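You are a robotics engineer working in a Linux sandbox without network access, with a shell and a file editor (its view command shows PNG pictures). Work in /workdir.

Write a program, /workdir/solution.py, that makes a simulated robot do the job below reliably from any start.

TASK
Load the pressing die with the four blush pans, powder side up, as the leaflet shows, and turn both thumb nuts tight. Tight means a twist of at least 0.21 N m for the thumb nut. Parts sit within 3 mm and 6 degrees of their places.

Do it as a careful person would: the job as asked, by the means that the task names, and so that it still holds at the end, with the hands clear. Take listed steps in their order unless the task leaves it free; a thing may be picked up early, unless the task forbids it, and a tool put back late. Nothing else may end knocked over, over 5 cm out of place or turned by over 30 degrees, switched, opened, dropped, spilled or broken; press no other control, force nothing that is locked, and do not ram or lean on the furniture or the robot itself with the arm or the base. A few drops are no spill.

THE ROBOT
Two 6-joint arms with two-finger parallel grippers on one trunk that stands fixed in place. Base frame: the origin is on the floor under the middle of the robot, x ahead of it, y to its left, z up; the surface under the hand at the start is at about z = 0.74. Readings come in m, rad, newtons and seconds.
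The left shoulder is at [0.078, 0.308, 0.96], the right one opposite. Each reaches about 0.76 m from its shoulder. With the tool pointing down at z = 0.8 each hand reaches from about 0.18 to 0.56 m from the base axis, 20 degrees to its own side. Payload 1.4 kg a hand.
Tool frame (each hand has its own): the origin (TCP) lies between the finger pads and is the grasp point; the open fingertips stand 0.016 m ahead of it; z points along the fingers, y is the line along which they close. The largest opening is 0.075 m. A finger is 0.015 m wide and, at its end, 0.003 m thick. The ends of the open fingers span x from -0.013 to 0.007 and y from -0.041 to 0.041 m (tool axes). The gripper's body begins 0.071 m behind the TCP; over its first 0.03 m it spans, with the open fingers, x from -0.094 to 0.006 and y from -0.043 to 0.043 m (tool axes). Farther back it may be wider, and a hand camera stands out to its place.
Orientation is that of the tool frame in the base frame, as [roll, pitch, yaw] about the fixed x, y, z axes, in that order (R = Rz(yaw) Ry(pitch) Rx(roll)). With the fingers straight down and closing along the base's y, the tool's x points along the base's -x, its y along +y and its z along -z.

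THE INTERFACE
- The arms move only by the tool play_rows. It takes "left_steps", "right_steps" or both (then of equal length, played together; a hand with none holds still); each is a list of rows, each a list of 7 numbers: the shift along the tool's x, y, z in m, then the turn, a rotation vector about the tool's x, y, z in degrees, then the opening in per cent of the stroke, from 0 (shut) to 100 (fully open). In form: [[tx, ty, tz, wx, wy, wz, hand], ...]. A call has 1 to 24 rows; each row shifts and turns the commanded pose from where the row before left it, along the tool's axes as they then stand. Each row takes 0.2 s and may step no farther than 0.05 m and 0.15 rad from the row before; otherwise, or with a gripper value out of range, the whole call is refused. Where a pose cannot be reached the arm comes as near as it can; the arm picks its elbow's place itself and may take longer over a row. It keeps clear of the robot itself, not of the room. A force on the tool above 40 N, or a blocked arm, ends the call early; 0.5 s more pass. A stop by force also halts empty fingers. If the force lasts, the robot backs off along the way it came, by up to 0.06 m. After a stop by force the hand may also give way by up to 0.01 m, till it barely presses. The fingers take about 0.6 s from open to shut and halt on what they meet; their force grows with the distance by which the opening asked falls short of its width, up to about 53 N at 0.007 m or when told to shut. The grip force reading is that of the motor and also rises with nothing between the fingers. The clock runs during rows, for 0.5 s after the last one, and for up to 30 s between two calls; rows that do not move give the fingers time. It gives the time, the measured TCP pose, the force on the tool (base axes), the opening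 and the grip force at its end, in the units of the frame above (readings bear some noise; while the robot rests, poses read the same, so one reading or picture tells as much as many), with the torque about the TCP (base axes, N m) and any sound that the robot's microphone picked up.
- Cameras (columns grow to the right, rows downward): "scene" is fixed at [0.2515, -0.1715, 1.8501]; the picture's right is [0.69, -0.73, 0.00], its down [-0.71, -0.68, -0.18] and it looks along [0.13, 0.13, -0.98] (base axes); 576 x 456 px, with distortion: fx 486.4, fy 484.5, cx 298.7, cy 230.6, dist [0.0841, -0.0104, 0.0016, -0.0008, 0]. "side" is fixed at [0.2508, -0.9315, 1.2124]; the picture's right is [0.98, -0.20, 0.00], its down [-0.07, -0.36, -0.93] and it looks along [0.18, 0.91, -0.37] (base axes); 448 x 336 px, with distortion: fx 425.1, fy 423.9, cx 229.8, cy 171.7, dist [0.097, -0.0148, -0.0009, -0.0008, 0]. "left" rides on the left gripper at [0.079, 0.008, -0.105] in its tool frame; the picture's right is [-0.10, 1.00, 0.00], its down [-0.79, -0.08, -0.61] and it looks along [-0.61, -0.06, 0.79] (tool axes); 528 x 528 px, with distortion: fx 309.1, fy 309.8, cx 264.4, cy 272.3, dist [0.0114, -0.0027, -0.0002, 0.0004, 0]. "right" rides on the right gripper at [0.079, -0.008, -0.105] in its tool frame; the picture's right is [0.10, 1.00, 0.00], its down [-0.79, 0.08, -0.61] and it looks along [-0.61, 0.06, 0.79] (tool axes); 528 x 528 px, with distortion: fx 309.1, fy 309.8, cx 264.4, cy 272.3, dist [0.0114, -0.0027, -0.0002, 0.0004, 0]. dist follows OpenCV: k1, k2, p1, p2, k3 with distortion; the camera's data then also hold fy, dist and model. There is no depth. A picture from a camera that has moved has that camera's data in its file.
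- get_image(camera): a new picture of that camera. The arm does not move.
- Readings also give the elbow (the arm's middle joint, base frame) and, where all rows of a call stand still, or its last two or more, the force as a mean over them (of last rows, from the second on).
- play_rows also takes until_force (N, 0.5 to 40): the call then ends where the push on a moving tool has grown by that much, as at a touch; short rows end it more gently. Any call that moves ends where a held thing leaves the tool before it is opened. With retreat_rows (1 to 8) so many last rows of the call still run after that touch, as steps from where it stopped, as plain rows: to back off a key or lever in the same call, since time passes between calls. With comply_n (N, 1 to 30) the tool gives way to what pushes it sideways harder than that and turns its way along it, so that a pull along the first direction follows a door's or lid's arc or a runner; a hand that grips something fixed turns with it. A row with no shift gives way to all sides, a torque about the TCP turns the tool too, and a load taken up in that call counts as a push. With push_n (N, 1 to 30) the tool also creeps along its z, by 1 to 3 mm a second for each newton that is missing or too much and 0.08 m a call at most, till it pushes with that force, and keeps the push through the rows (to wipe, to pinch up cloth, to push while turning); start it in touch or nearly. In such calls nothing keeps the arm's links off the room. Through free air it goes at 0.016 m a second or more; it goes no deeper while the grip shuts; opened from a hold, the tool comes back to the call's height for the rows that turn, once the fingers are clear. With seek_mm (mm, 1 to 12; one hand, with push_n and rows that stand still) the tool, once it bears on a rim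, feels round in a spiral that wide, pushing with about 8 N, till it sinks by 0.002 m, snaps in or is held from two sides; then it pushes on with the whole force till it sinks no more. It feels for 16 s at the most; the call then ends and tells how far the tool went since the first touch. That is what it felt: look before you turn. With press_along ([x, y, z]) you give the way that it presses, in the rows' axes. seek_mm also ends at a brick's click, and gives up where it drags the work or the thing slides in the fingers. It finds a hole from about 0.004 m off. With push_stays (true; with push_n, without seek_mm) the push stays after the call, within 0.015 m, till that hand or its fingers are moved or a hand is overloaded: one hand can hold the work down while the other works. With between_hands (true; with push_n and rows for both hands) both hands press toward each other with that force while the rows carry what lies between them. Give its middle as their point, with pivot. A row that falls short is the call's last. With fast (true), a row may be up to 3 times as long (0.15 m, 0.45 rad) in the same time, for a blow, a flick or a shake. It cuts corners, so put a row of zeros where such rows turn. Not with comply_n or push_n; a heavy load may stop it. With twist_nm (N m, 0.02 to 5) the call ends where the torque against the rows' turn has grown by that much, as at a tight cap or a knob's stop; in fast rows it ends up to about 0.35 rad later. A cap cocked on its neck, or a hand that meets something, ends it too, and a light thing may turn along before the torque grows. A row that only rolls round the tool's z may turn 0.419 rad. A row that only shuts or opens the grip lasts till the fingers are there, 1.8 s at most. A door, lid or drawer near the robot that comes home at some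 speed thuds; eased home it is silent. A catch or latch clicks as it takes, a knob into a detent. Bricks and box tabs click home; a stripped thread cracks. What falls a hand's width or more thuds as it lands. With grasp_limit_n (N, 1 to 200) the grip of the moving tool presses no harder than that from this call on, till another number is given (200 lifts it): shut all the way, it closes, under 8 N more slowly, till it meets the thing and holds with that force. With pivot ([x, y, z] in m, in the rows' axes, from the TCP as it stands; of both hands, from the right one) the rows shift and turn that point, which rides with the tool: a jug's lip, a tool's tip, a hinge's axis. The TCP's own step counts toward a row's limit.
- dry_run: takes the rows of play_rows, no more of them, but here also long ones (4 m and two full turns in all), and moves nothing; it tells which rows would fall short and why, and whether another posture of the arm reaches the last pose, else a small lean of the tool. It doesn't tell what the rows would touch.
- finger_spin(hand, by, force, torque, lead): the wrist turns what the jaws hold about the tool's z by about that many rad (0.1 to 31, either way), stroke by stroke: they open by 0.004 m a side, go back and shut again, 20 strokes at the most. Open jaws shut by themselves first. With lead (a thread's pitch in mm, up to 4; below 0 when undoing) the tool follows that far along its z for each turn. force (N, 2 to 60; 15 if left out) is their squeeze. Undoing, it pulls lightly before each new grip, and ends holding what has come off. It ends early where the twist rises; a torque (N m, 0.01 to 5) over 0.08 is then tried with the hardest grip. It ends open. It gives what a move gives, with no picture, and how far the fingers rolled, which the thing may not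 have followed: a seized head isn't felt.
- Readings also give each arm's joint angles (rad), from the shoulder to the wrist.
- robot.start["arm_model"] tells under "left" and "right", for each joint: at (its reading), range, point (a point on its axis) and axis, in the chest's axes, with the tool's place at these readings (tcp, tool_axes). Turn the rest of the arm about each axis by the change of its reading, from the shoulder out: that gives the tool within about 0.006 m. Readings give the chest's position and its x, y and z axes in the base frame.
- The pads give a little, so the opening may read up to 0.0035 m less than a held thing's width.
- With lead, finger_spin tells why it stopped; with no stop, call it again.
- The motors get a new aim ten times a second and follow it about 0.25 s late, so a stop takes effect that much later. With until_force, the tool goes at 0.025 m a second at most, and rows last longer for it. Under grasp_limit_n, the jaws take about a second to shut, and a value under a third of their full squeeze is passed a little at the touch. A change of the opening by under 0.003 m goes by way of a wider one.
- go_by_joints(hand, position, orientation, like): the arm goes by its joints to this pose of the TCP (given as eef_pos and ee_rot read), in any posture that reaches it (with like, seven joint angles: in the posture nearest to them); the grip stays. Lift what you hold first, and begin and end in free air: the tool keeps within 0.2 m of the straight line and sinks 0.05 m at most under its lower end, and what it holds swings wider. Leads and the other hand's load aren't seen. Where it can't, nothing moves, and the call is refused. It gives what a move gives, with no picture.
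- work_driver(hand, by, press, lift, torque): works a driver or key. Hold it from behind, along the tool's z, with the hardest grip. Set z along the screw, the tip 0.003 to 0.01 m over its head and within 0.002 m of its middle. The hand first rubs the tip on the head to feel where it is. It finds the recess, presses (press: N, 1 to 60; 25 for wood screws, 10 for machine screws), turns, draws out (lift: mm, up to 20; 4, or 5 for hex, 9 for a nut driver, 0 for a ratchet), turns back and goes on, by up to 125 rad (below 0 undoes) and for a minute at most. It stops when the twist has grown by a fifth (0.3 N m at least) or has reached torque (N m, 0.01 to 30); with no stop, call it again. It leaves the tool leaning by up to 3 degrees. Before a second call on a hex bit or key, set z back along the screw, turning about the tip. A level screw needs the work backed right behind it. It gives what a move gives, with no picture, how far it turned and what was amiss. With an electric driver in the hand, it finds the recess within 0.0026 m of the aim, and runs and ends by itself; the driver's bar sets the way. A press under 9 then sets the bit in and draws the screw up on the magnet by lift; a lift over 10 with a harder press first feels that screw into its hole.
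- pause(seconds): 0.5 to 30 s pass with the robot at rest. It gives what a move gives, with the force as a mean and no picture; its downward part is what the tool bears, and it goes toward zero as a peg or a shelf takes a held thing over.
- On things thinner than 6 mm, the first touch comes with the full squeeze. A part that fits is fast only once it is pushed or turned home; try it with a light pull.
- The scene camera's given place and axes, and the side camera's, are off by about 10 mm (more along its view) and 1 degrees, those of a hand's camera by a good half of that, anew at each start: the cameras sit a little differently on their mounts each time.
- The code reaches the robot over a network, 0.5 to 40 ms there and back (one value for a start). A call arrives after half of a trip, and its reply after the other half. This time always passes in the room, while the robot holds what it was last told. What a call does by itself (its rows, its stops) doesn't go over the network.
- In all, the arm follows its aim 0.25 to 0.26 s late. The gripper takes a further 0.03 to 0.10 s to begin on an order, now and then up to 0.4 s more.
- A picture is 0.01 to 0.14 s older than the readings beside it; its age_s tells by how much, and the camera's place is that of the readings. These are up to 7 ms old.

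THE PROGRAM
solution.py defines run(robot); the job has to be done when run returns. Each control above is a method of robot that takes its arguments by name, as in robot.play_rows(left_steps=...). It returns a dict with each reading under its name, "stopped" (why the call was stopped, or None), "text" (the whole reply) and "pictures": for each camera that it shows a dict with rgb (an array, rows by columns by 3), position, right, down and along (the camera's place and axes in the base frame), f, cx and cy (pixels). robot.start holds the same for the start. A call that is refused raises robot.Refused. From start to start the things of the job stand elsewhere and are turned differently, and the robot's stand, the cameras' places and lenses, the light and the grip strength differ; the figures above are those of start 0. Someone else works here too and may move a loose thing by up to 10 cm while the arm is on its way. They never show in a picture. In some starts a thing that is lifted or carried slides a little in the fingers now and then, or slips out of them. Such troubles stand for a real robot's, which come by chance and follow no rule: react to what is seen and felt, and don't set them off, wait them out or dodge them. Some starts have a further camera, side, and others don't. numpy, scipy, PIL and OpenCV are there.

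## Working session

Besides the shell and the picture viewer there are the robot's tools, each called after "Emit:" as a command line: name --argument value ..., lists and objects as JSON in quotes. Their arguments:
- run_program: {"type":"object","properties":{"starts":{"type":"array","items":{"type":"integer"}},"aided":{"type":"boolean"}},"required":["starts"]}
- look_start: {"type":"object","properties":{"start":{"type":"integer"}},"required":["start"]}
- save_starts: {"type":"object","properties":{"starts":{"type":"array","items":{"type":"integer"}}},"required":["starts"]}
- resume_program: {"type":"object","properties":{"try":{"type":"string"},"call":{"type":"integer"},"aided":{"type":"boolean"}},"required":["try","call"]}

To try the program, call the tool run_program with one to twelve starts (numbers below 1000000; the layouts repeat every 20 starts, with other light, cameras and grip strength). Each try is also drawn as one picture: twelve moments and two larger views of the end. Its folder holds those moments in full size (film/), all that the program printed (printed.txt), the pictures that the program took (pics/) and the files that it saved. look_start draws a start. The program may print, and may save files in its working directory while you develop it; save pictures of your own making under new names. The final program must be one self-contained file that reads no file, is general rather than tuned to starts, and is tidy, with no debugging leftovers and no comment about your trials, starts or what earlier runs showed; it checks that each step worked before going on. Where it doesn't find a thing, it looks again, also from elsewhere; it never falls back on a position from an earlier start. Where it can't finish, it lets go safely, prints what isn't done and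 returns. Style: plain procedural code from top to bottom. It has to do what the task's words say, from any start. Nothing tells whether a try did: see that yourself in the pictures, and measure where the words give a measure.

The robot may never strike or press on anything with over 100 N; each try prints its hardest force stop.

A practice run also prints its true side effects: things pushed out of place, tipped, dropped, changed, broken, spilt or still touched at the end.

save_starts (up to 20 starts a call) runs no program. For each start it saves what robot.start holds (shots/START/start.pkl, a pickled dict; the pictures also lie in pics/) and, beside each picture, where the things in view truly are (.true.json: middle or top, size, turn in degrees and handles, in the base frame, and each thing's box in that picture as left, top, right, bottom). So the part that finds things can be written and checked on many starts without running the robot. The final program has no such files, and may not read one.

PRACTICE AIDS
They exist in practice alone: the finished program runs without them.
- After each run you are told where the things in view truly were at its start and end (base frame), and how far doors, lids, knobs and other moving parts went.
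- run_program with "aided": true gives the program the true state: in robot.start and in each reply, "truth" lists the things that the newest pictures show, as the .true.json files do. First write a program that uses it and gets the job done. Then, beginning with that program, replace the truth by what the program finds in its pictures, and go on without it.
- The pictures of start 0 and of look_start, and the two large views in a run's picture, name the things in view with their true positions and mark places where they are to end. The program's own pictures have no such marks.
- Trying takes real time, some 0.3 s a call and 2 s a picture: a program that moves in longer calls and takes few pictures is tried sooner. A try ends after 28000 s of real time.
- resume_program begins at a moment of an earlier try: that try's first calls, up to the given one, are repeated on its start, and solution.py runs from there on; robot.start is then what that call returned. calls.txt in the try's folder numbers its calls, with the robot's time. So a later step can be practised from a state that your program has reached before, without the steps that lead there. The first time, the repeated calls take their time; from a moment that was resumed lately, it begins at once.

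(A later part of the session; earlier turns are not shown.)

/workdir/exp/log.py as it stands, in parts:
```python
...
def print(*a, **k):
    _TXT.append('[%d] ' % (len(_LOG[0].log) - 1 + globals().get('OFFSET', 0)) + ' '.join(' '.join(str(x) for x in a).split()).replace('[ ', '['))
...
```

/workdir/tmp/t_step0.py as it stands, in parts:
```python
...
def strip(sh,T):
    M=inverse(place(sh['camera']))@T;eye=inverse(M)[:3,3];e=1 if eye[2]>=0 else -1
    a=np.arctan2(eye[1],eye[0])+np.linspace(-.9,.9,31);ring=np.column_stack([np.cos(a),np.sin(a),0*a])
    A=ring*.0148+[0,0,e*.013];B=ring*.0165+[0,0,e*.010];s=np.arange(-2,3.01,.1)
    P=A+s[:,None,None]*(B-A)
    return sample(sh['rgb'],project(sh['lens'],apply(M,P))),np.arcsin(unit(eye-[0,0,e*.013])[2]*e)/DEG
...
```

```bash
cd /workdir && cat src/45_search.py
```

```text
# ---------------------------------------------------------------- searching a picture

# Ranges of warmth (red over blue), pinkness and brightness, as logarithms against the grey of the board.
COLOURS = {
    "board": ((-0.2, 0.19), (-0.14, 0.14), (-0.6, 0.45)),
    "arm": ((-9, 9), (-9, 9), (-9, -0.65)),
    "tray": ((-9, 0.3), (-9, 0.3), (-9, -0.5)),
    "nest plate": ((-0.15, 0.2), (-0.12, 0.12), (0.2, 9)),
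    "guide plate": ((-9, -0.35), (-9, 9), (-9, 9)),
    "pressure bar": ((0.5, 9), (0.6, 9), (-9, 9)),
    "blush pan": ((0.12, 0.75), (0.14, 0.58), (-0.7, 9)),
    "brass punch": ((0.6, 9), (-9, 0.13), (-1.2, 9)),
    "thrust collar": ((0.06, 0.27), (-0.12, 0.06), (-0.45, 9)),
    "thumb nut": ((-0.25, 0.45), (-0.2, 0.2), (-9, -0.42)),
}
TURNS, MARGIN = 8, 48
UPENDED = np.diag([1.0, -1.0, -1.0, 1.0])


def colour_map(world, shot, rgb, kind):
    """How much each pixel looks like a kind of part, from 0 to 1."""
    r, g, b = cv2.split(np.log((rgb + 6) / world["grey"].get(shot["name"], np.float32([137, 135, 130]))))
    fit = 1.0
    for value, (low, high), soft in zip((r - b, r - g + 0.56 * (b - g), g), COLOURS[kind], (0.08, 0.08, 0.2)):
        fit = fit * np.clip(0.5 + np.minimum(value - low, high - value) / soft, 0, 1)
    if kind == "brass punch":
        fit = np.maximum(fit, (g > 0.38) & (g - b > 0.12) & (r - g < 0.5 * (g - b)))
    return fit


def edge_maps(rgb):
    """For each direction, where the picture has an edge across it."""
    gx, gy = cv2.Sobel(rgb, -1, 1, 0) / 4, cv2.Sobel(rgb, -1, 0, 1) / 4
    xx, xy, yy = [np.einsum("ijk,ijk->ij", a, b) for a, b in ((gx, gx), (gx, gy), (gy, gy))]
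    power = xx + yy + 1e-3
    clear = power / (cv2.dilate(power, np.ones((3, 3))) + 16 ** 2)
    maps = []
    for a in np.arange(TURNS) * np.pi / TURNS:
        c, s = float(np.cos(a)), float(np.sin(a))
        m = clear * np.square(np.square((c * c * xx + 2 * c * s * xy + s * s * yy) / power))
        maps.append(2 * (cv2.GaussianBlur(m, (0, 0), 0.8) - cv2.blur(m, (13, 13))))
    return maps


def evidence(world, shot, shrink):
    """Edge and colour maps of the shrunk picture, with an empty margin."""
    if shrink not in shot["maps"]:
        height, width = np.array(shot["robot"].shape) // shrink
        rgb = cv2.resize(shot["rgb"][:height * shrink, :width * shrink], (width, height), interpolation=cv2.INTER_AREA)
        colours = [cv2.GaussianBlur(colour_map(world, shot, rgb, kind), (0, 0), 0.7) - 0.5 for kind in COLOURS]
        free = shot["robot"][shrink // 2::shrink, shrink // 2::shrink][:height, :width] > 8
        shot["maps"][shrink] = np.pad(np.float32(edge_maps(rgb) + colours) * free, ((0, 0), (MARGIN, MARGIN), (MARGIN, MARGIN)))
    return shot["maps"][shrink]


def pattern(shot, kind, T, edges):
    """What a body should look like, in its own axes: point, tangent, weight and colour (-1 for an edge)."""
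    view = unit(apply(inverse(T), place(shot["camera"])[:3, 3]))
    weights = edges[:, 6] * np.linalg.norm(np.cross(edges[:, 3:6], view), axis=1)
    rows = [np.column_stack([edges[:, :6], weights / max(weights.sum(), 1e-9), -np.ones(len(edges))])]
    if kind in SMALL_PARTS:
        points = SURFACE[kind][SURFACE[kind][:, 2] > (0.004 if kind == "blush pan" else -1)]
        middle, first = np.array([0, 0, 0.005 if kind == "blush pan" else 0]), unit(np.cross(view, [0.01, 0, 1]))
        ways = np.array([np.cos(a) * first + np.sin(a) * np.cross(view, first) for a in np.arange(20) * np.pi / 10])
        rim = points[np.argmax(points @ ways.T, 0)] - middle
        inside, around = middle + np.vstack([0.55 * rim, 0.8 * rim]), middle + rim + 0.004 * ways
    elif kind == "arm":
        inward = np.sign(-edges[::2, :1] * edges[::2, 1:2]) * [0, 0.002, 0]
        inside, around = edges[::2, :3] + inward, edges[::2, :3] - inward
    elif kind in COLOURS:
        solid = SHAPES[kind][0]
        rim = slab(solid["half"], solid["z"], rims=(0, 1), gap=solid["half"].sum() / 12)["rim"]
        out = np.cross(rim[:, 3:6], UP) / np.linalg.norm(rim[:, 3:6], axis=1)[:, None]
        if kind == "board":
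            inside, around = [np.vstack([rim[:, :3] + side * band * out for band in (0.005, 0.012)]) for side in (-1, 1)]
        else:
            band = 0.16 * solid["half"].min()
            inside, around = rim[:, :3] - band * out, rim[:, :3] + (band + 0.006) * out - [0, 0, 0.006]
    else:
        return rows[0]
    shown = np.clip(4 * view[2], 0, 1) if kind == "blush pan" else 1.0
    for points, sign in ((inside, shown), (around, -shown)):
        rows.append(np.hstack([points, np.tile([0, 0, 0, sign / len(points), list(COLOURS).index(kind)], (len(points), 1))]))
    return np.vstack(rows)


def slide(world, shot, rows, M, shrink, reach):
    """Best score of a pattern within so many pixels of where the pose M (in the camera's axes) puts it, and its pixels there."""
    maps, reach = evidence(world, shot, shrink), min(int(round(reach / shrink)), MARGIN // 2)
    pixels, _, normal, _ = edge_pixels(shot["lens"], M, rows)
    direction = np.round(np.arctan2(normal[:, 1], normal[:, 0]) * TURNS / np.pi) % TURNS
    layer = np.where(rows[:, 7] < 0, direction, TURNS + rows[:, 7]).astype(int)
    corner = np.round((pixels + 0.5) / shrink - 0.5).astype(int) + MARGIN - reach
    windows = np.lib.stride_tricks.sliding_window_view(maps, (2 * reach + 1,) * 2, (1, 2))
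    ok = (corner >= 0).all(1) & (corner < windows.shape[2:0:-1]).all(1) & (apply(M, rows[:, :3])[:, 2] > 0.03)
    scores = np.tensordot(np.float32(rows[ok, 6]), windows[layer[ok], corner[ok, 1], corner[ok, 0]], 1)
    row, column = np.unravel_index(np.argmax(scores), scores.shape)
    return float(scores[row, column]), shrink * np.array([column - reach, row - reach])


def likeness(world, shot, thing, T, reach=0.0):
    """Score of a thing at this pose, or within so many metres of it in the picture, from what isn't hidden of it."""
    M, rows = inverse(place(shot["camera"])) @ T, pattern(shot, thing["kind"], T, own_edges(shot, thing["kind"], T))
    seen = in_sight(world, shot, apply(T, rows[:, :3]), [thing, world["board"]])
    if seen.sum() < 14:
        return 0.0
    shown = max(np.average(seen, weights=np.abs(rows[:, 6])), 0.4) ** (1.0 if thing["kind"] == "tray" else 0.5)
    return slide(world, shot, rows[seen], M, 1, reach * shot["lens"][0] / np.linalg.norm(M[:3, 3]))[0] / shown


def twist_for_shift(shot, rows, M, shift, prior):
    """The likeliest twist that moves a pattern by these pixels."""
    pixels = project(shot["lens"], apply(M, rows[:, :3]))
    near = np.argsort(np.linalg.norm(pixels - shot["lens"][2:4], axis=1))[:max(len(rows) // 2, 10)]
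    rates = pixel_rates(shot["lens"], M, rows[near, :3]).reshape(-1, 6)
    return prior @ np.linalg.solve(np.eye(6) + rates.T @ rates @ prior / len(near), rates.T @ np.tile(shift, len(near)) / len(near))


def lock_on(world, shot, bodies):
    """Move a rigid group of bodies onto its image, from as far off as the filter allows."""
    C, T = place(shot["camera"]), place(bodies[0])
    patterns, edges = [], []
    for body in bodies:
        D = inverse(T) @ place(body)
        own = finger_edges(body["gap"]) if body["kind"] == "arm" else own_edges(shot, body["kind"], place(body))[::1 + (len(bodies) > 1)]
        for rows, pile in ((pattern(shot, body["kind"], place(body), own), patterns), (own, edges)):
            rows = rows[unhidden(world, C[:3, 3], apply(place(body), rows[:, :3]), [body, world["board"]])]
            pile.append(np.hstack([apply(D, rows[:, :3]), rows[:, 3:6] @ D[:3, :3].T, rows[:, 6:]]))
    rows, edges = np.vstack(patterns), np.vstack(edges)
    local = apply(inverse(C) @ T, rows[:, :3])
    rows = rows[np.abs(local[:, :2]).max(1) < local[:, 2]]
    if len(rows) < 14:
        return False
    G = relative_sensitivity(world, bodies[:1], shot["camera"])
    prior = G @ world["P"] @ G.T + 1e-10 * np.eye(6)
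    rates = pixel_rates(shot["lens"], inverse(C) @ T, rows[:, :3])
    spread = np.median(np.sqrt(np.einsum("mij,jk,mik->m", rates, prior, rates)))
    poses, scale = [T], 1.0
    information = np.linalg.inv(prior + np.diag([0.002] * 3 + [0.004] * 3) ** 2)

    def oddness(guess):
        twist = twist_of(inverse(T) @ guess)
        return twist @ information @ twist

    while True:
        shrink, tried = int(np.clip(round(spread * scale / 7), 1, 6)), []
        for k, twist in enumerate(world["random"].multivariate_normal(np.zeros(6), prior * scale ** 2, 150)):
            guess = poses[k % len(poses)] @ twisted(twist * (k >= len(poses)))
            score, shift = slide(world, shot, rows, inverse(C) @ guess, shrink, 3 * spread * scale)
            guess = guess @ twisted(twist_for_shift(shot, rows, inverse(C) @ guess, shift, prior))
            tried.append((score - 0.004 * oddness(guess), guess))
        poses = [guess for _, guess in sorted(tried, key=lambda entry: -entry[0])[:6]]
        scale *= 0.5
        if spread * scale < 3.5 and scale < 0.5:
            break
    fits = []
    for guess in poses:
        shown = edges if bodies[0]["kind"] == "arm" else edges[in_sight(world, shot, apply(guess, edges[:, :3]), world["things"])]
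        if len(shown) >= 14:
            twists, _, _, shares = fit_edges(shot, [(shown, guess)], prior / 4, (6, 4, 2.5))
            guess = guess @ twisted(twists[0])
            fits.append((slide(world, shot, rows, inverse(C) @ guess, 1, 0)[0] - 0.002 * oddness(guess), shares[0], guess))
    _, share, best = max(fits, key=lambda fit: fit[0], default=(0, 0, T))
    for _ in range(3 if share > 0.45 else 0):
        G = relative_sensitivity(world, bodies[:1], shot["camera"])
        miss = twist_of(inverse(place(bodies[0])) @ place(shot["camera"]) @ inverse(C) @ best)
        nudge(world, world["P"] @ G.T @ np.linalg.solve(G @ world["P"] @ G.T + 1e-8 * np.eye(6), miss))
    return share > 0.45


def find_again(world, shot, bodies, **options):
    """Lock on to bodies and measure them; if that fails, everything stays as it was."""
    before = [(body, body["T"], body.get("errors")) for body in world["bodies"]]
    if lock_on(world, shot, bodies) and measure(world, shot, bodies, **options):
        return True
    for body, T, errors in before:
        body.update(T=T, errors=errors)
    return False


def explained(world, shot, thing, T, shrink, reach=0):
    """How much edge of the picture a pose explains, and by which shift in pixels; edges that fall on each other count once."""
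    edges, M = own_edges(shot, thing["kind"], T), inverse(place(shot["camera"])) @ T
    rows = np.vstack([np.hstack([edges[:, :3] + s * edges[:, 3:6], edges[:, 3:], -edges[:, 6:]]) for s in np.linspace(-0.4, 0.4, 5)])
    cells = project(shot["lens"], apply(M, rows[:, :3])) // 5
    return slide(world, shot, rows[np.unique(cells @ [1, 4096], return_index=True)[1]], M, shrink, reach)


def poses_around(world, shot, plate, poses):
    """Poses of a plate near these, tilted ones too, that explain most of the picture."""
    C = place(shot["camera"])
    poses = [T @ pose([0, along, 0]) for T in poses for along in np.arange(-6, 7) * 0.004]
    for scale, shrink in ((1.0, 5), (0.6, 4), (0.35, 3), (0.2, 2)):
        tried = []
        for k, twist in enumerate(world["random"].normal(size=(450, 6)) * scale * [0.006, 0.01, 0.014, 0.14, 0.35, 0.07]):
            T = poses[k % len(poses)] @ twisted(twist * (k >= len(poses)) * (1.0, 0.4)[k % 3 == 0])
            score, shift = explained(world, shot, plate, T, shrink, 30 * scale)
            tried.append((score, shifted(T, C[:3, :2] @ shift * apply(inverse(C), T[:3, 3])[2] / shot["lens"][0])))
        poses = [T for _, T in sorted(tried, key=lambda entry: -entry[0])[:10]]
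    return poses


def best_pose(world, shot, plate, first, guesses):
    """The guess that explains the picture best once it is fitted to it; the first pose, unless a guess is clearly better."""
    guesses, fits = sorted(guesses, key=lambda T: -explained(world, shot, plate, T, 4)[0])[:10], []
    for T, rounds in [(first, [(3, 2.5)])] + [(T, [(12, 7), (5, 2.5)]) for T in [first] + guesses]:
        for reaches in rounds:
            rows = visible_edges(world, shot, plate, T)
            if len(rows) >= 14:
                T = T @ twisted(fit_edges(shot, [(rows, T)], np.diag(len(rounds) * SLIDE[plate["kind"]]) ** 2, reaches)[0][0])
        fits.append((explained(world, shot, plate, T, 1)[0] - min(150 * max(apart(first, T)[1] - 0.02, 0), 20), T))
    score, T = max(fits, key=lambda fit: fit[0])
    clearly_better = score > (1.1 if plate["kind"] == "nest plate" else 1.03) * fits[0][0] + 3
    if clearly_better:  #dbg
        print("realign %d > %d" % (score, fits[0][0]), mm(twist_of(inverse(first) @ T)))  #dbg
    return T if clearly_better else first


def learn_grey(world, shot):
    """Take the board's colour as this camera's grey."""
    points = apply(place(world["board"]), corners(np.linspace(-0.13, 0.13, 14), np.linspace(-0.29, 0.29, 30), [0.001]))
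    points = points[in_sight(world, shot, points)]
    if len(points) > 40:
        pixels = project(shot["lens"], apply(inverse(place(shot["camera"])), points))
        world["grey"][shot["name"]] = np.median(sample(shot["rgb"], pixels), 0) + 6
        shot["maps"] = {}


def on_sight_line(shot, point, z):
    eye = place(shot["camera"])[:3, 3]
    return eye + (point - eye) * (z - eye[2]) / min(point[2] - eye[2], -1e-3)


def spots(world, shot, kind, count):
    """The places where the picture, seen from above, has a patch like this kind of part; for a plate also its direction."""
    step, half = 0.002, HALF[kind]
    xs, ys = np.arange(0.15, 0.9, step), np.arange(-0.66, 0.66, step)
    points = np.stack(np.broadcast_arrays(xs[:, None], ys, TABLE + 0.008 + 1.5 * half[2] + 0.01 * (kind in PLATES)), -1)
    local = apply(inverse(place(shot["camera"])), points)
    pixels = project(shot["lens"], local)
    seen = (local[..., 2] > 0.03) & (sample(np.pad(shot["robot"][1:-1, 1:-1], 1), pixels) > 8)
    seen &= (np.linalg.norm(local, axis=-1) < 0.5) | (shot["name"] not in HANDS) | (kind not in SMALL_PARTS)
    for share in (0, 0.1, 0.25, 0.5):
        seen &= before_leaflet(world, points + share * (place(shot["camera"])[:3, 3] - points)) > 0
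    rgb = sample(cv2.GaussianBlur(shot["rgb"], (0, 0), 0.6), pixels)
    colour = np.float32(np.where(seen, colour_map(world, shot, rgb, kind), 0.4 * (kind == "tray")))
    span = np.arange(-int(1.6 * half.max() / step) - 2, int(1.6 * half.max() / step) + 3) * step
    xy = np.stack(np.meshgrid(span, span, indexing="ij"), -1)
    yaws, scores = [0.0] if kind in SMALL_PARTS else np.arange(0, np.pi, 10 * DEG), []
    for yaw in yaws:
        off = outside_flat(SHAPES[kind][0], xy @ turn(UP * yaw)[:2, :2], kind != "thumb nut")
        inside, around = np.float32(off < -0.001), np.float32((off > 0.001) & (off < 0.009))
        scores.append(cv2.filter2D(colour, -1, inside / inside.sum() - around / around.sum()))
    if kind in SMALL_PARTS:
        ring = np.exp(-(off / 0.0015) ** 2)
        layer = np.round(np.arctan2(xy[..., 0], xy[..., 1]) * TURNS / np.pi) % TURNS
        parts = [cv2.filter2D(m * seen, -1, np.float32(ring * (layer == k) / ring[layer == k].sum())) for k, m in enumerate(edge_maps(rgb))]
        scores[0] = scores[0] + np.sort(parts, 0)[:5].mean(0)
    score, found = np.max(scores, 0), []
    for _ in range(count):
        i, j = np.unravel_index(np.argmax(score), score.shape)
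        if score[i, j] < 0.22:
            break
        found.append((points[i, j], yaws[np.argmax([s[i, j] for s in scores])]))
        cv2.circle(score, (int(j), int(i)), int(1.6 * half[0] / step), 0, -1)
    return found


def resting_poses(world, shot, thing, point, yaw):
    """The ways a thing seen at this point can lie."""
    kind = thing["kind"]
    if kind not in SMALL_PARTS:
        ground = at_rest(world, thing, pose(point, turn(UP * yaw)))[2, 3]
        return [pose(on_sight_line(shot, point, ground + lift), turn(UP * (yaw + a * DEG)))
                for lift in ((0, 0.008) if kind in PLATES else (0,)) for a in np.arange(-7.5, 8, 1.5)]
    ring = np.array([[np.cos(a), np.sin(a)] for a in np.arange(12) * np.pi / 6])
    heights = np.round(ground_height(world, point[:2] + np.vstack([0.01 * ring, 0.03 * ring]), [thing]), 3)
    levels = np.unique(heights)
    ways = [(0, 0, level) for level in levels] + [(180, 0, level) for level in levels if kind != "thrust collar"]
    ways += [(90, a, level) for level in levels for a in range(0, 180 if kind == "thrust collar" else 360, 20)]
    ways += [(tilt, a, level) for level in levels[:-1] for tilt in (18, 32, 48, 62) for a in range(0, 360, 30)
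             if heights[12 + a // 30] <= level < heights[12 + (a // 30 + 6) % 12]]
    poses = []
    for tilt, toward, level in ways:
        R = turn(UP * toward * DEG) @ turn([0, tilt * DEG, 0])
        poses.append(pose(on_sight_line(shot, point, level - (SURFACE[kind] @ R[2]).min()), R))
    return poses


def usualness(world, thing, T):
    """Bonus for a pose: plates mostly lie on their rails; small parts stand upright, or stay as they were seen, with the same end up."""
    if thing["kind"] not in SMALL_PARTS:
        return 0.12 * (T[2, 3] - at_rest(world, thing, T)[2, 3] > 0.004)
    alike = T[:3, 2] @ place(thing)[:3, 2] if thing["known"] and apart(T, place(thing))[0] < 0.012 else 0.0
    return 0.12 - thing["lead"] * (alike < 0) if abs(alike) > 0.9 else 0.12 * (T[2, 2] > 0.99)


def polish(world, shot, thing, T, reach):
    """Fit a resting pose to the picture; gives its score and the pose."""
    share = 0.0
    for _ in range(2):
        edges = visible_edges(world, shot, thing, T)
        if len(edges) >= 14:
            (twist,), _, _, (share,) = fit_edges(shot, [(edges, T)], resting_spread(thing["kind"], T), (reach,))
            T = T @ twisted(twist)
    score = likeness(world, shot, thing, T) + usualness(world, thing, T)
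    if thing["kind"] in SMALL_PARTS:
        sunk = [at_rest(world, thing, shifted(T, d))[2, 3] - T[2, 3] for d in corners((-0.003, 0.003), (-0.003, 0.003), [0])]
        score += 0.4 * (share - 0.75) - 30 * np.clip(max(min(sunk), -max(sunk)) - 0.002, 0, 0.008)
    return score, T


def step_on_top(world, shot, thing, T):
    """Whether a standing punch has its stepped end up, which shows as a second line below the rim; None if this view can't tell."""
    T = T if T[2, 2] > 0 else T @ UPENDED
    eye = apply(inverse(T), place(shot["camera"])[:3, 3]) - 0.013 * UP
    if thing["kind"] != "brass punch" or T[2, 2] < 0.85 or np.linalg.norm(eye) > 0.2 or not 0.14 < unit(eye)[2] < 0.8:
        return None
    ring = np.array([[np.cos(a), np.sin(a), 0] for a in np.arctan2(eye[1], eye[0]) + np.linspace(-0.8, 0.8, 25)])
    rim, shoulder = 0.0148 * ring + 0.013 * UP, 0.0165 * ring + 0.01 * UP
    strip = apply(T, rim + np.linspace(-2, 3, 51)[:, None, None] * (shoulder - rim))
    seen = in_sight(world, shot, strip[[10, 25, 40]].reshape(-1, 3), [thing]).reshape(3, -1).all(0)
    if seen.mean() < 0.7:
        return None
    rgb = sample(shot["rgb"], project(shot["lens"], apply(inverse(place(shot["camera"])), strip[:, seen])))
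    light = cv2.blur(np.log(rgb.sum(2) + 30), (5, 1))
    edge = np.abs(light[2:] - light[:-2]).mean(1)
    return max(min(edge[upper] - edge[upper - 8:upper - 3].mean(), edge[lower] - edge[lower + 4:lower + 9].mean())
               for upper in range(13, 25) for lower in range(upper + 10, upper + 14)) > 0.11


def recognise(world, shot, thing, point, yaw=0.0, expected=()):
    """Score and pose of the resting thing that best explains the picture around a point, and its lead over the other way up."""
    kind, C = thing["kind"], place(shot["camera"])
    per_metre = shot["lens"][0] / np.linalg.norm(point - C[:3, 3])
    shrink, tried = int(np.clip(round(0.0011 * per_metre), 1, 3)), []
    for T in resting_poses(world, shot, thing, point, yaw):
        rows = pattern(shot, kind, T, own_edges(shot, kind, T))
        score, shift = slide(world, shot, rows, inverse(C) @ T, shrink, 0.012 * per_metre)
        way = C[:3, :3] @ sight_lines(shot["lens"], project(shot["lens"], apply(inverse(C), T[:3, 3])) + shift)[0]
        T = pose(on_sight_line(shot, C[:3, 3] + way, T[2, 3]), T[:3, :3])
        tried.append((score + usualness(world, thing, T), T))
    poses = [T for _, T in sorted(tried, key=lambda entry: -entry[0])[:8]] + list(expected)
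    ends = [max((polish(world, shot, thing, T, 1.5 + shrink) for T in poses), key=lambda entry: entry[0])]
    if kind in SMALL_PARTS and kind != "thrust collar":
        ends.append(polish(world, shot, thing, ends[0][1] @ UPENDED, 1.5 + shrink))
        score, T = max(ends, key=lambda entry: entry[0])
        upended = step_on_top(world, shot, thing, T)
        if upended is not None:
            return score, ends[int(upended != (ends[0][1][2, 2] < 0))][1], 0.25
    elif kind in PLATES and shot["name"] in HANDS and (ends[0][0] > 0.4 or len(expected)):
        T = best_pose(world, shot, thing, ends[0][1], poses_around(world, shot, thing, [ends[0][1], *expected]))
        T = best_pose(world, shot, thing, T, [T @ pose([0, along, 0]) for along in np.arange(-8, 9) * 0.003])
        if not np.allclose(T, ends[0][1]) and at_rest(world, thing, T)[2, 3] < T[2, 3] + 0.005:
            ends = [(likeness(world, shot, thing, T), T)]
    return *max(ends, key=lambda entry: entry[0]), min(abs(ends[0][0] - ends[-1][0]), 0.25)


def resting_spread(kind, T):
    """Covariance of a resting thing's twist: it keeps its height, and its tilt unless it leans on something."""
    level = abs(T[2, 2]) > (0.9999 if kind in PLATES else 0.99)
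    tilt = 0.003 if level else 0.02 if abs(T[2, 2]) < 0.1 else 0.15
    spread = np.array([0.004, 0.004, 0.004 if kind in PLATES else 0.0005 if level else 0.001, tilt, tilt, 0.03 if level else 0.15])
    R = block_diag(T[:3, :3], T[:3, :3])
    return R.T @ np.diag(spread ** 2) @ R


def adopt(world, shot, thing, score, T, lead):
    """Enter a recognised thing in the filter."""
    set_body(world, thing, T, np.zeros(6), seen_from=world["board"])
    sharp = shot["lens"][0] / np.linalg.norm(T[:3, 3] - place(shot["camera"])[:3, 3])
    thing.update(score=score, sharpness=sharp, lead=lead * min(sharp / 1200, 1))
    world["P"][thing["slot"], thing["slot"]] += resting_spread(thing["kind"], T)
    measure(world, shot, [thing], (2.5,), 0.3)


def free_spot(world, point, thing):
    """Whether no other known part accounts for this point."""
    return all(outside(SHAPES[other["kind"]][0], apply(inverse(place(other)), point)) > 0.004
               for other in world["things"] if other["known"] and other is not thing and other["kind"] in SMALL_PARTS)


def score_needed(world, kind, T):
    """The plates' holes, the die, the label and the rails look somewhat like small parts, so a find there has to be a plain one."""
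    xy = apply(inverse(place(world["board"])), T[:3, 3])[:2]
    around = T[:2, 3] + corners((-0.006, 0.006), (-0.006, 0.006), [0])[:, :2]
    if kind in SMALL_PARTS and (outside_flat(SHAPES["board"][1], xy) < 0.003 or ground_height(world, around).max() > BOARD_TOP + 0.003):
        return 1.35
    return 1.2 if kind in SMALL_PARTS and min(outside_flat(rail, xy) for rail in RAILS) < 0.008 else 0.95


def find_missing(world, shot, kinds):
    """Look through a whole picture for the things of these kinds that are missing, or were seen only faintly."""
    for kind in kinds:
        open_ones = [thing for thing in world["things"] if thing["kind"] == kind and not (thing["known"] and thing["score"] > 1.2)]
        if open_ones:
            open_ones.sort(key=lambda thing: -thing["score"] if thing["known"] else 0)
            places = spots(world, shot, kind, 2 * SMALL_PARTS.get(kind, 0) + 4)
            found = [recognise(world, shot, open_ones[-1], point, yaw) for point, yaw in places if free_spot(world, point, open_ones[-1])]
            for score, T, lead in sorted(found, key=lambda entry: -entry[0]):
                if open_ones and score > 0.95 and score > score_needed(world, kind, T) and free_spot(world, T[:3, 3], open_ones[-1]):
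                    thing = open_ones.pop()
                    if not thing["known"] or score > thing["score"]:
                        print("found", kind, round(score, 2), (T[:3, 3] * 1000).round(), T[:3, 2].round(2))  #dbg
                        adopt(world, shot, thing, score, T, lead)


def find_board(world, shot):
    """Find the board anywhere in front of the robot, with the die on its middle."""
    board, die = world["board"], world["die"]
    set_body(world, board, pose([0.5, 0.0, BOARD_TOP]), [0.06, 0.12, 1e-4, 1e-4, 1e-4, 0.08])
    set_body(world, die, place(board) @ pose([-0.005, 0, 0]), [0.002, 0.002, 1e-4, 1e-4, 1e-4, 0.015], seen_from=board)
    found = any(find_again(world, shot, [board, die], enough=share) for share in (0.88, 0.88, 0.8, 0.8, 0.6))
    board["known"] = die["known"] = found
    if found:
        measure(world, shot, [die], enough=0.4)
        learn_grey(world, shot)
    return found
```

```bash
cd /workdir && cat src/65_handle.py src/70_insert.py; cat build.sh final.sh resume.sh
```

```text
# ---------------------------------------------------------------- picking up and letting go

SQUEEZE = {"blush pan": 30.0}


def work_with(world, hand):
    world["working"] = hand
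    return park(world, other_hand(hand))


def holding(world, hand):
    arm = world[hand]
    if arm["load"] is not None and arm["gap"] < 0.6 * arm["width"]:
        lose(world, hand)
    return arm["load"] is not None


def lose(world, hand):
    """The hand's load is gone, nobody knows where."""
    arm = world[hand]
    print("The", arm["load"]["kind"], "slipped from the fingers.")
    attach(world, arm["load"], None)
    world["failed grasps"].append((hand, arm["gripped"]))
    arm["load"]["known"], arm["load"] = False, None


def approach(world, thing, seat):
    """Bring a hand over a thing, following it if it lies elsewhere; gives the grasp, or None."""
    grasp = plan_grasp(world, thing, seat)
    for _ in range(4):
        if grasp is None or grasp["in the way"]:
            return grasp
        hand, before = grasp["hand"], place(thing)
        print("pick", thing["kind"], hand, before[:3, 3].round(3), hl(before @ grasp["G"]), "cost %.1f" % grasp["cost"])  #dbg
        work_with(world, hand)
        set_opening(world, hand, max(grasp["gap"], 0.045) if thing["kind"] in SMALL_PARTS else grasp["gap"])
        if not travel(world, hand, hover(before @ grasp["G"])):
            world["failed grasps"].append((hand, before @ grasp["G"]))
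            return None
        shot = look(world, hand, [thing])
        there = review(world, shot, thing)
        take_stock(world, shot)
        if not there:
            world["failed grasps"].append((hand, before @ grasp["G"]))
            return None
        if apart(before, place(thing))[0] < 0.003 and apart(before, place(thing))[1] < 0.06:
            return grasp
        grasp = plan_grasp(world, thing, seat)
        if grasp is not None and grasp["hand"] == hand:
            distance, angle = apart(world[hand]["T"], hover(place(thing) @ grasp["G"]))
            if distance < 0.01 and angle < 0.2:
                return grasp
    return None


def pick_up(world, thing, grasp):
    """Grip a thing from its hover and lift it a little; False if the hand doesn't hold it then."""
    hand = grasp["hand"]
    arm = world[hand]
    set_opening(world, hand, grasp["gap"])
    float_to(world, hand, hover(place(thing) @ grasp["G"], 0.4))
    shot = look(world, hand, [thing])
    if not measure(world, shot, [thing], (5, 3), 0.45):
        world["failed grasps"].append((hand, place(thing) @ grasp["G"]))
        review(world, shot, thing)
        return False
    T = place(thing) @ grasp["G"]
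    stretched = readings_for(arm, T)[1] < 0.004
    glide(world, hand, T, 0.003 if stretched else 0.005, hold=3 * stretched)
    if not stretched or arm["T"][2, 3] > T[2, 3] + 0.001:
        settle(world, hand, T)
    if apart(arm["T"], T)[0] < 0.009:
        open_to(world, hand, 0.0, grasp_limit_n=SQUEEZE.get(thing["kind"], 200.0))
    print("gripped gap %.1f of %.1f" % (arm["gap"] * 1000, grasp["width"] * 1000), "off", ((arm["T"] - T)[:3, 3] * 1000).round(1), arm["force"])  #dbg
    if not -0.006 < arm["gap"] - grasp["width"] < 0.004:
        world["failed grasps"].append((hand, T))
        open_to(world, hand, grasp["gap"])
        float_to(world, hand, hover(T))
        review(world, look(world, hand, [thing]), thing)
        return False
    attach(world, thing, arm)
    thing["T"] = shifted(thing["T"], [0, -apply(thing["T"] @ grasp["G"], PAD)[1], 0]) @ grasp["G"] @ inverse(grasp["held"])
    loosen(world, thing, 0.5 * SLIDE[thing["kind"]])
    arm.update(load=thing, width=grasp["width"], gripped=T)
    glide(world, hand, shifted(T, 0.012 * UP), 0.004)
    float_to(world, hand, hover(T))
    return see_load(world, hand)


def slips(plate):
    """Poses to which a held plate can slip: along the pads, pitched about them, askew, and rolled flat between them."""
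    T, arm = plate["T"], plate["parent"]
    flat = T @ pose(R=turn([0, -np.arctan(T[1, 2] / T[1, 0]), 0]))
    may_be_flat = abs(T[1, 2]) > 0.07 and -0.003 < arm["gap"] - 2 * HALF[plate["kind"]][0] < 0.0004
    starts = [T, shifted(flat, [0, -flat[1, 3], 0])] if may_be_flat else [T]
    turns = [(turn([0, pitch, 0]), along) for pitch in np.arange(-30, 31) * 0.015 for along in np.arange(-2, 3) * 0.004]
    turns += [(turn([0, pitch, 0]) @ turn(yaw * T[:3, 2]), 0.0) for pitch in np.arange(-5, 6) * 0.02 for yaw in np.arange(-15, 16) * 0.016]
    return [arm["T"] @ pose(PAD, R) @ shifted(start, along * np.cross([0, 1, 0], T[:3, 2]) - PAD) for start in starts for R, along in turns]


def see_load(world, hand):
    """Measure how the load lies in the fingers, where it may have slid; False if it is gone."""
    load = world[hand]["load"]
    if not holding(world, hand):
        return False
    before = load["T"]  #dbg
    shot, slide_by, slot = look(world, hand), SLIDE[load["kind"]], load["slot"]
    T = best_pose(world, shot, load, place(load), slips(load)) if load["kind"] in PLATES else place(load)
    if not np.allclose(T, place(load)):
        load["T"] = inverse(world[hand]["T"]) @ T
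        loosen(world, load, slide_by)
    off, share = misfit(world, shot, load, place(load), slide_by)
    if share > 0.5 and (off < 3 or load["kind"] in PLATES):
        loosen(world, load, slide_by * np.clip(0.5 * off - 0.3, 0.1, 1))
        measure(world, shot, [load], (5, 3, 2.5), 0.4)
    else:
        P, along_pads = world["P"], adjoint(inverse(load["T"]) @ pose(PAD)) * [0.001, 0, 0.001, 0, 0.06, 0]
        for size in (1.5, 4, 8) if load["kind"] in SMALL_PARTS else (1.5,):
            world["P"] = P.copy()
            world["P"][slot, slot] += np.diag(slide_by ** 2) + size ** 2 * along_pads @ along_pads.T
            if find_again(world, shot, [load], enough=max(0.5, min(share, 0.7) - 0.05)):
                break
        else:
            world["P"] = P
    print(" load off %.1f share %.2f" % (off, share), load["match"], mm(twist_of(load["T"] @ inverse(before))), "gap %.1f" % (world[hand]["gap"] * 1000))  #dbg
    return holding(world, hand)


def let_go(world, hand, more=0.012):
    arm = world[hand]
    if arm["load"] is not None:
        attach(world, arm["load"], None)
        arm["load"] = None
    open_to(world, hand, arm["gap"] + more, grasp_limit_n=200.0)


# ---------------------------------------------------------------- seating a part
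# A seat is a dict: the kind of part, its pose "T" in the die's axes, and the "thing" that sits there, if any.
# "entry" is how far above the seat the part meets the rim that guides it, "release" how far above it the fingers open.

STACK = [("nest plate", (0.0,), 0.025, 0.0677, 0.0005), ("blush pan", POCKETS, 0.027, 0.006, 0.0027),
         ("guide plate", (0.0,), 0.035, 0.0617, 0.0), ("brass punch", POCKETS, 0.045, 0.01, 0.0005),
         ("pressure bar", (0.0,), 0.064, 0.0317, 0.0), ("thrust collar", POSTS, 0.075, 0.0197, 0.0005),
         ("thumb nut", POSTS, 0.0885, 0.0102, 0.0072)]


def new_seats():
    return [{"kind": kind, "T": pose([0, y, z]), "entry": entry, "release": release, "thing": None, "twist": 0.0}
            for kind, ys, z, entry, release in STACK for y in ys[::-1]]


def seat_pose(world, seat):
    return place(world["die"]) @ seat["T"]


def tool_over(world, hand, seat, lift):
    """The tool pose that holds the load this far above its seat."""
    return shifted(seat_pose(world, seat), lift * UP) @ inverse(world[hand]["load"]["T"])


def off_seat(world, thing, seat):
    """How far a thing lies from its seat, in the die's axes, and its tilt."""
    T = inverse(place(world["die"])) @ place(thing)
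    return T[:3, 3] - seat["T"][:3, 3], np.arccos(np.clip(T[2, 2], -1, 1))


def pressing(arm):
    """How far the tool's aim lies below it."""
    return arm["read"][2, 3] - arm["aim"][2, 3]


def rub(world, hand, T, radius, yaw):
    """Aim the tool at T by way of small circles, and of turns to and fro about the upright, pressing now more and now less."""
    path = []
    for k in range(1, 24):
        size = min(k / 14, (23 - k) / 4, 1)
        step = size * np.array([radius * np.cos(k), radius * np.sin(k), 0.0012 * (1 + np.sin(1.7 * k))])
        path.append(readings_for(world[hand], pose(T[:3, 3] + step, turn(UP * size * yaw * np.sin(0.62 * k)) @ T[:3, :3]))[0])
    return play(world, hand, path)


def carry_over(world, hand, seat):
    """Take the load to over its seat; False if it doesn't get there, or turns out to be upside down."""
    load = world[hand]["load"]
    if not (travel(world, hand, tool_over(world, hand, seat, seat["entry"] + 0.014)) and see_load(world, hand)):
        return False
    if load["kind"] == "brass punch" and step_on_top(world, look(world, hand), load, place(load)):
        load.update(T=load["T"] @ UPENDED, lead=0.1)
        return False
    return True


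def line_up(world, hand, seat):
    """Hold the load just over the rim that guides it; False if it is lost, or can't be brought there."""
    for _ in range(4):
        if not holding(world, hand):
            return False
        T = tool_over(world, hand, seat, seat["entry"] + 0.004)
        if readings_for(world[hand], T)[1] < -0.005 or apart(world[hand]["T"], T)[1] > 0.3:
            return False
        float_to(world, hand, T, 0.003)
        if not see_load(world, hand):
            return False
        miss, tilt = off_seat(world, world[hand]["load"], seat)
        print(" line", mm(miss), round(tilt, 2))  #dbg
        if np.hypot(*miss[:2]) < 0.001 and tilt < 0.05:
            break
    return np.hypot(*miss[:2]) < 0.004 and tilt < 0.12


def lower(world, hand, seat):
    """Lower the load onto its seat, rubbing it in where it bears on a rim; False if it won't go."""
    arm, entry = world[hand], seat["entry"]
    for attempt in range(3 if seat["kind"] in SMALL_PARTS else 7):
        if not line_up(world, hand, seat):
            return False
        height, stuck = entry, 0
        for _ in range(30):
            depth = 0.003 if stuck else 0.004 if height > entry - 0.005 else 0.007
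            T = tool_over(world, hand, seat, max(min(height, entry + 0.001) - depth, seat["release"] - 0.0015))
            if stuck and height > entry - 0.002:
                # Pressed on a rim, a leaning tool slides the way it leans.
                T = shifted(T, -0.003 * max(np.hypot(*T[:2, 2]) - 0.3, 0) * unit(T[:3, 2] * [1, 1, 0]))
            if stuck:
                stopped = rub(world, hand, T, 0.001 + 0.001 * stuck, 0.008 * stuck * (seat["kind"] in PLATES))
            else:
                stopped = glide(world, hand, T, 0.002)
            if stopped:
                break
            stuck = stuck + 1 if pressing(arm) > 0.0022 else 0
            if (stuck or not holding(world, hand)) and not see_load(world, hand):
                return False
            *aside, height = off_seat(world, arm["load"], seat)[0]
            print(" low", attempt, stuck, mm([*aside, height]), "lag", mm((arm["read"] - arm["aim"])[:3, 3]), arm["force"].round())  #dbg
            if height < seat["release"] + (np.clip(entry - seat["release"] - 0.006, 0.002, 0.005) if stuck else 0.0007):
                if np.hypot(*aside) < 0.004:
                    return True
                break
            if stuck > 3 or stuck and height > entry - 0.002 and np.hypot(*aside) > 0.0015 + 0.0005 * attempt:
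                break
    return False


def withdraw(world, hand):
    T = world[hand]["T"]
    glide(world, hand, shifted(T, 0.012 * way_up(T)), 0.004)
    float_to(world, hand, hover(T))


def check_seat(world, shot, thing, seat):
    """Whether the picture shows the thing properly on its seat; then it is noted there."""
    T = seat_pose(world, seat)
    off, share = misfit(world, shot, thing, T, SLIDE[thing["kind"]])
    off *= np.linalg.norm(T[:3, 3] - place(shot["camera"])[:3, 3]) / shot["lens"][0]
    print("seated?", thing["kind"], mm(off), round(share, 2), round(likeness(world, shot, thing, T, 0.001), 2))  #dbg
    if shot["placed"] and share > 0.55 and off < 0.0016:
        set_body(world, thing, T, [0.0004] * 3 + [0.003] * 3, world["die"])
        seat["thing"] = thing
    return seat["thing"] is thing


def insert(world, hand, seat):
    """Put the hand's load on its seat, and see that it sits there."""
    thing = world[hand]["load"]
    if not (carry_over(world, hand, seat) and lower(world, hand, seat)):
        return
    let_go(world, hand, 0.008)
    withdraw(world, hand)
    if not check_seat(world, look(world, hand, [thing]), thing, seat):
        shot = look_at(world, hand, place(thing)[:3, 3], [thing])
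        if shot is not None and not check_seat(world, shot, thing, seat):
            loosen(world, thing, 4 * SLIDE[thing["kind"]])
            thing["known"] = find_again(world, shot, [thing], enough=0.6)


def put_down(world, hand):
    """Put the load down in a free place, or else back where it lay, to be gripped anew."""
    arm = world[hand]
    thing = arm["load"]
    thing["times put down"] += 1
    if room(world, apply(place(thing), SURFACE[thing["kind"]])) < 0.003:
        glide(world, hand, shifted(arm["T"], UP * np.clip(BOARD_TOP + POST_TOP + 0.015 - place(thing)[2, 3], 0.01, 0.08)), 0.004)
    way = way_down(world, hand, thing, inverse(thing["T"]), arm["width"], open_places(world, thing)) if holding(world, hand) else None
    for goal in ([] if way is None else [way[1]]) + [arm["gripped"] @ thing["T"]]:
        if holding(world, hand) and travel(world, hand, hover(goal @ inverse(thing["T"]))) and see_load(world, hand):
            goal = max(goal, at_rest(world, thing, goal), key=lambda T: T[2, 3])
            T = goal @ inverse(thing["T"])
            print("put down", goal[:3, 3], goal[:3, 2], hl(T))  #dbg
            if apart(arm["T"], T)[1] < 0.2:
                glide(world, hand, shifted(T, 0.004 * UP), 0.005)
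                settle(world, hand, shifted(T, 0.0005 * UP), 0.001, 2)
                let_go(world, hand)
                withdraw(world, hand)
                review(world, look(world, hand, [thing]), thing)


def free_hand(world, hand):
    """See that a hand holds nothing; as a last resort it lowers its load onto whatever is beneath it."""
    for _ in range(3):
        if holding(world, hand):
            put_down(world, hand)
    if holding(world, hand):
        load = world[hand]["load"]
        glide(world, hand, at_rest(world, load, place(load)) @ inverse(load["T"]), 0.004, until_force=12.0)
        let_go(world, hand)
        withdraw(world, hand)


#!/bin/bash
cd /workdir; cat src/*.py exp/dbg.py "$@" exp/log.py > solution.py; python3 -m py_compile solution.py
#!/bin/bash
cd /workdir; cat src/*.py | grep -v '#dbg' > ${1:-solution.py}; python3 -m py_compile ${1:-solution.py}
#!/bin/bash
# resume.sh RUN CALL [extra exp file]
cd /workdir; python3 - $1 $2 <<'P'
import pickle,sys,base64,zlib
log,snaps=pickle.load(open(f'runs/{sys.argv[1]}/log.pkl','rb'));off=log[0][1].get('offset',0)
open('tmp/snap.py','w').write("import pickle,zlib,base64\nOFFSET=%s\nSNAP=%r\n"%(sys.argv[2],base64.b64encode(zlib.compress(snaps[int(sys.argv[2])-off]))))
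P
./build.sh tmp/snap.py ${3:-exp/resume.py}
```

```bash
cd /workdir && ls runs | tail -14 && cat exp/e9.py | head -60 && cat tmp/t_tw.py && cat exp/log.py exp/resume.py
```

```text
031_start112
031_start115
031_start116
031_start119
032_start120
032_start121
032_start122
032_start125
032_start126
032_start127
032_start128
032_start130
032_start134
032_start137
import pickle
def run(robot):
    world=new_world(robot); rng=np.random.default_rng(1); out=[]
    for hand in HANDS: park(world,hand)
    hand='right'; arm=world[hand]
    travel(world,hand,pose([0.42,-0.3,0.9],tool_axes(0,0.2)))
    while len(out)<700:
        p=np.array([rng.uniform(.2,.36),rng.uniform(-.45,.05),rng.uniform(.75,.84)])
        o=p-arm_root(hand)
        T=pose(p,tool_axes(np.arctan2(o[1],o[0])+rng.uniform(-1.4,1.4),rng.uniform(-.2,.8)))
        q,spare=joints_for(hand,T)
        if (q<JOINT_LOW+.1).any() or (q>JOINT_HIGH-.05).any() or spare<.02: continue
        s=twist_of(inverse(arm['aim'])@T)
        r=robot.dry_run(right_steps=[[*map(float,s[:3]),*map(float,s[3:]/DEG),60.]])
        out.append((T,q,r['text']))
    pickle.dump(out,open('dry.pkl','wb'))
    for o in out[:3]: print(o[2][:400])
exec(open('/workdir/dev.py').read())
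for a in sys.argv[1:]:
    run,i0,i1=a.split(':');log,_=load_log(run);print(run);y0=None;c=0
    for i in range(int(i0),int(i1)+1):
        n,k,rep=log[i]
        if n!='play_rows': continue
        h='left' if 'left_steps' in k else 'right';T=rd(rep,h);y=np.arctan2(-T[0,1],T[1,1]);y0=y if y0 is None else y0
        cmd=sum((T[:3,:3]@np.array(r[3:6]))[2] for r in k[h+'_steps'])
        print(' ',i,'cmd %.1f yaw %.1f'%(cmd,(y-y0)/DEG),mm(T[:3,3]),np.round(rep[h+'_wrist_force']),np.round(rep[h+'_wrist_torque'],2),mm(rep[h+'_finger_gap']),'q4 %.2f'%joints_for(h,T)[0][4])

import pickle, traceback, os, time
class Logged:
    def __init__(s, r):
        s._r = r; s.start = r.start; s.Refused = r.Refused; s.log = [('start', {'offset': globals().get('OFFSET', 0)}, s._slim(r.start))]; s.snaps = {}
    def _slim(s, rep):
        out = dict(rep)
        out['pictures'] = {c: {k: (cv2.imencode('.png', v)[1] if k == 'rgb' else v) for k, v in p.items()} for c, p in (rep.get('pictures') or {}).items()}
        return out
    def snap(s):
        if _W and s.log[-1][0] == 'get_image': s.snaps[len(s.log) - 1] = pickle.dumps(dict(_W[0], robot=None))
    def __getattr__(s, n):
        f = getattr(s._r, n)
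        def g(**k):
            s.snap(); rep = f(**k); s.log.append((n, k, s._slim(rep)))
            for l in rep['text'].split('\n'):
                if 'sound' in l or 'heard' in l: print('SOUND', l)
            return rep
        return g
_LOG = [None]; _W = []
_run = run; _print = print; _TXT = []; _new_world = new_world
def new_world(robot):
    _W.append(_new_world(robot)); return _W[0]
def print(*a, **k):
    _TXT.append('[%d] ' % (len(_LOG[0].log) - 1 + globals().get('OFFSET', 0)) + ' '.join(' '.join(str(x) for x in a).split()).replace('[ ', '['))
def run(robot):
    r = Logged(robot); _LOG[0] = r
    try:
        _run(r)
    except Exception:
        _TXT.append(traceback.format_exc())
    finally:
        r.snap(); open('out.txt', 'w').write('\n'.join(_TXT) + '\n'); _print('\n'.join(_TXT[-1:])[-300:], 'cpu %d' % time.process_time())
        pickle.dump((r.log, r.snaps), open('log.pkl', 'wb'))
def run(robot):
    w=pickle.loads(zlib.decompress(base64.b64decode(SNAP)));w['robot']=robot;_W.append(w)
    for h in HANDS: w[h]['opening']=0. if w[h]['load'] is not None else min(100,100*w[h]['gap']/STROKE)
    load_die(w);finish(w)
```

```bash
cd /workdir && for r in runs/032*; do echo "== $r"; grep -E '^ t |^tightened|^straddle' $r/out.txt | sed 's/^\[[0-9]*\] *//' | awk '/tightened/{print s " => " $0; s=""} / t /{s=s" "$NF}' | cut -c1-260; done 2>&1 | head -80; ls runs/032*/ | head -30
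```

```text
== runs/032_start120
== runs/032_start121
== runs/032_start122
== runs/032_start125
== runs/032_start126
== runs/032_start127
== runs/032_start128
== runs/032_start130
== runs/032_start134
== runs/032_start137
runs/032_start120/:
calls.txt
film
film.png
log.pkl
out.txt
pics
printed.txt
solution.py

runs/032_start121/:
calls.txt
film
film.png
log.pkl
out.txt
pics
printed.txt
solution.py

runs/032_start122/:
calls.txt
film
film.png
log.pkl
out.txt
pics
printed.txt
solution.py
```

```bash
cd /workdir && cat > tmp/t_nut.py <<'E'
import sys,re
for r in sys.argv[1:]:
    print('==',r); s=''
    for l in open(r+'/out.txt'):
        m=re.match(r'\[(\d+)\] t (\S+)',l)
        if m: s+=' '+m[2].replace('0.','.')
        if 'straddle' in l: hand=l.split()[2][0]; s=''
        if 'tightened' in l: print(' ',hand,s[-110:],'=>',l.strip()); s=''
E
python3 tmp/t_nut.py runs/032*
```

```text
== runs/032_start120
  r  .06 .01 .07 .02 .03 .08 .03 -.10 .46 .27 => [689] tightened 0.27 0.4
  l  .03 .04 .06 .04 .04 -.03 .04 -.04 .05 .04 .06 -.06 .69 .65 => [742] tightened 0.65 -0.0
  r  .05 .14 .13 .13 .33 .17 .15 .30 .17 .16 .40 .15 .24 .31 .35 .37 .32 .40 .54 => [770] tightened 0.4 0.5
  l  .76 .82 => [781] tightened 0.76 0.0
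  r  .26 .38 .27 .42 .74 => [795] tightened 0.42 0.5
== runs/032_start121
  r  -.00 .01 .02 .07 -.02 .04 .04 .13 .04 .07 .35 .19 => [645] tightened 0.19 0.1
  l  -.01 .02 .04 .05 .06 .03 .04 .08 .02 .21 .10 -.03 .22 .25 => [698] tightened 0.22 -0.4
  r  .17 .18 .18 .17 .22 .28 .50 .30 .30 .39 .32 .29 .44 .47 => [722] tightened 0.44 0.4
  l  .39 .35 .50 .38 => [735] tightened 0.38 -0.5
  r  .07 .23 .33 .44 .37 => [750] tightened 0.37 0.3
== runs/032_start122
  l  .00 .09 .06 .06 .05 .07 .03 .00 .04 .01 -.01 -.45 .18 -.09 .41 .69 => [628] tightened 0.41 -0.2
  l  -.03 .04 -.00 -.02 -.01 .03 .82 .95 => [660] tightened 0.82 1.1
  l  .09 .08 .17 .16 .16 .20 .24 .21 .19 .45 .10 .36 .40 => [681] tightened 0.36 0.0
  l  .24 .17 .48 .58 => [693] tightened 0.48 0.7
  l  .32 .36 .33 .35 .48 .45 => [707] tightened 0.45 0.0
== runs/032_start125
  l  .10 -.01 .05 .06 .03 .07 .12 .16 .14 .23 .32 => [661] tightened 0.23 0.6
  l  -.02 .05 -.01 .15 .13 .22 .14 .13 .22 .18 => [694] tightened 0.18 0.9
  l 5 .11 .32 .10 .28 .10 .11 .21 .20 .20 .19 .22 .22 .23 .29 .23 .23 .27 .29 .32 .27 .25 .32 .36 .12 .32 .89 1.12 => [766] tightened 0.89 0.4
  l  .30 .54 .60 => [777] tightened 0.54 1.0
  l  .52 .92 => [787] tightened 0.52 -0.1
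== runs/032_start126
  r  .03 .06 .09 .05 -.07 .09 .06 .01 .07 -.02 .18 -.03 .43 .14 .31 .40 => [629] tightened 0.31 0.2
  l  .05 .06 .03 .02 .04 .08 .07 .06 .30 .43 => [669] tightened 0.3 0.2
  r  .18 .05 .12 .16 .20 .09 .19 .15 .28 .49 .61 => [691] tightened 0.49 -0.1
  l  .05 .40 .68 => [703] tightened 0.4 -0.4
  r  .32 .33 .35 .28 .50 .39 => [719] tightened 0.39 -0.1
== runs/032_start127
  r  .03 .03 .04 .04 -.00 .05 .02 -.30 .87 .75 => [698] tightened 0.75 0.4
  l  .01 .04 .02 .07 .02 -.03 .78 .89 => [731] tightened 0.78 0.9
  r  .14 .11 .28 .23 .23 .23 .59 .30 .28 .43 .47 => [752] tightened 0.43 0.6
  l  .39 .61 => [763] tightened 0.39 0.8
  r  .27 .26 .26 .18 .16 .21 .28 .35 .14 .12 .05 .44 .53 => [786] tightened 0.44 0.5
== runs/032_start128
  r  .07 .06 -.02 .03 -.05 .03 .02 .01 -.06 -.00 .23 .30 => [665] tightened 0.23 -0.0
  l  .04 .04 .07 .08 .05 -.06 .02 -.01 .00 .16 .16 .11 .18 .15 .20 .20 => [720] tightened 0.2 -0.9
  r  .18 .19 .13 .21 .28 .29 .28 .16 .38 .27 .37 .37 => [742] tightened 0.37 -0.0
  l  .15 .21 .07 .22 .27 .16 .25 .26 .16 .36 .31 .32 .56 .34 .45 .40 => [767] tightened 0.4 -1.0
  r  .26 .43 .15 .16 .04 .35 .40 .52 => [785] tightened 0.4 -0.1
== runs/032_start130
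  l  -.01 -.02 .00 .02 -.00 -.03 .06 .08 .03 -.05 .22 .19 => [606] tightened 0.19 0.4
  l  .02 .04 .02 .01 .03 .18 .09 -.05 .33 .38 => [644] tightened 0.33 0.6
  l  .08 .17 .13 .14 .15 .16 .21 .21 .39 .40 => [662] tightened 0.39 0.5
  l  .05 .45 .34 .42 .29 .48 .55 => [677] tightened 0.48 1.1
  l  .17 .48 .34 .33 .36 .31 .56 .23 .30 .36 .67 .46 => [697] tightened 0.46 0.5
== runs/032_start134
== runs/032_start137
  r  .06 .06 .06 .04 .00 .02 -.00 .13 .10 -.02 .17 .11 .22 .14 .22 .04 .19 .07 .06 .34 .32 => [603] tightened 0.32 0.0
  l  .03 .04 -.08 -.00 .04 -.00 .06 .01 .95 1.06 => [642] tightened 0.95 -0.0
  r  .11 .09 .17 .13 .23 .32 .43 .31 .14 .53 .37 => [663] tightened 0.37 -0.2
  l  .78 1.04 => [674] tightened 0.78 -0.2
  r  .27 .25 .42 .41 => [688] tightened 0.41 -0.3
```

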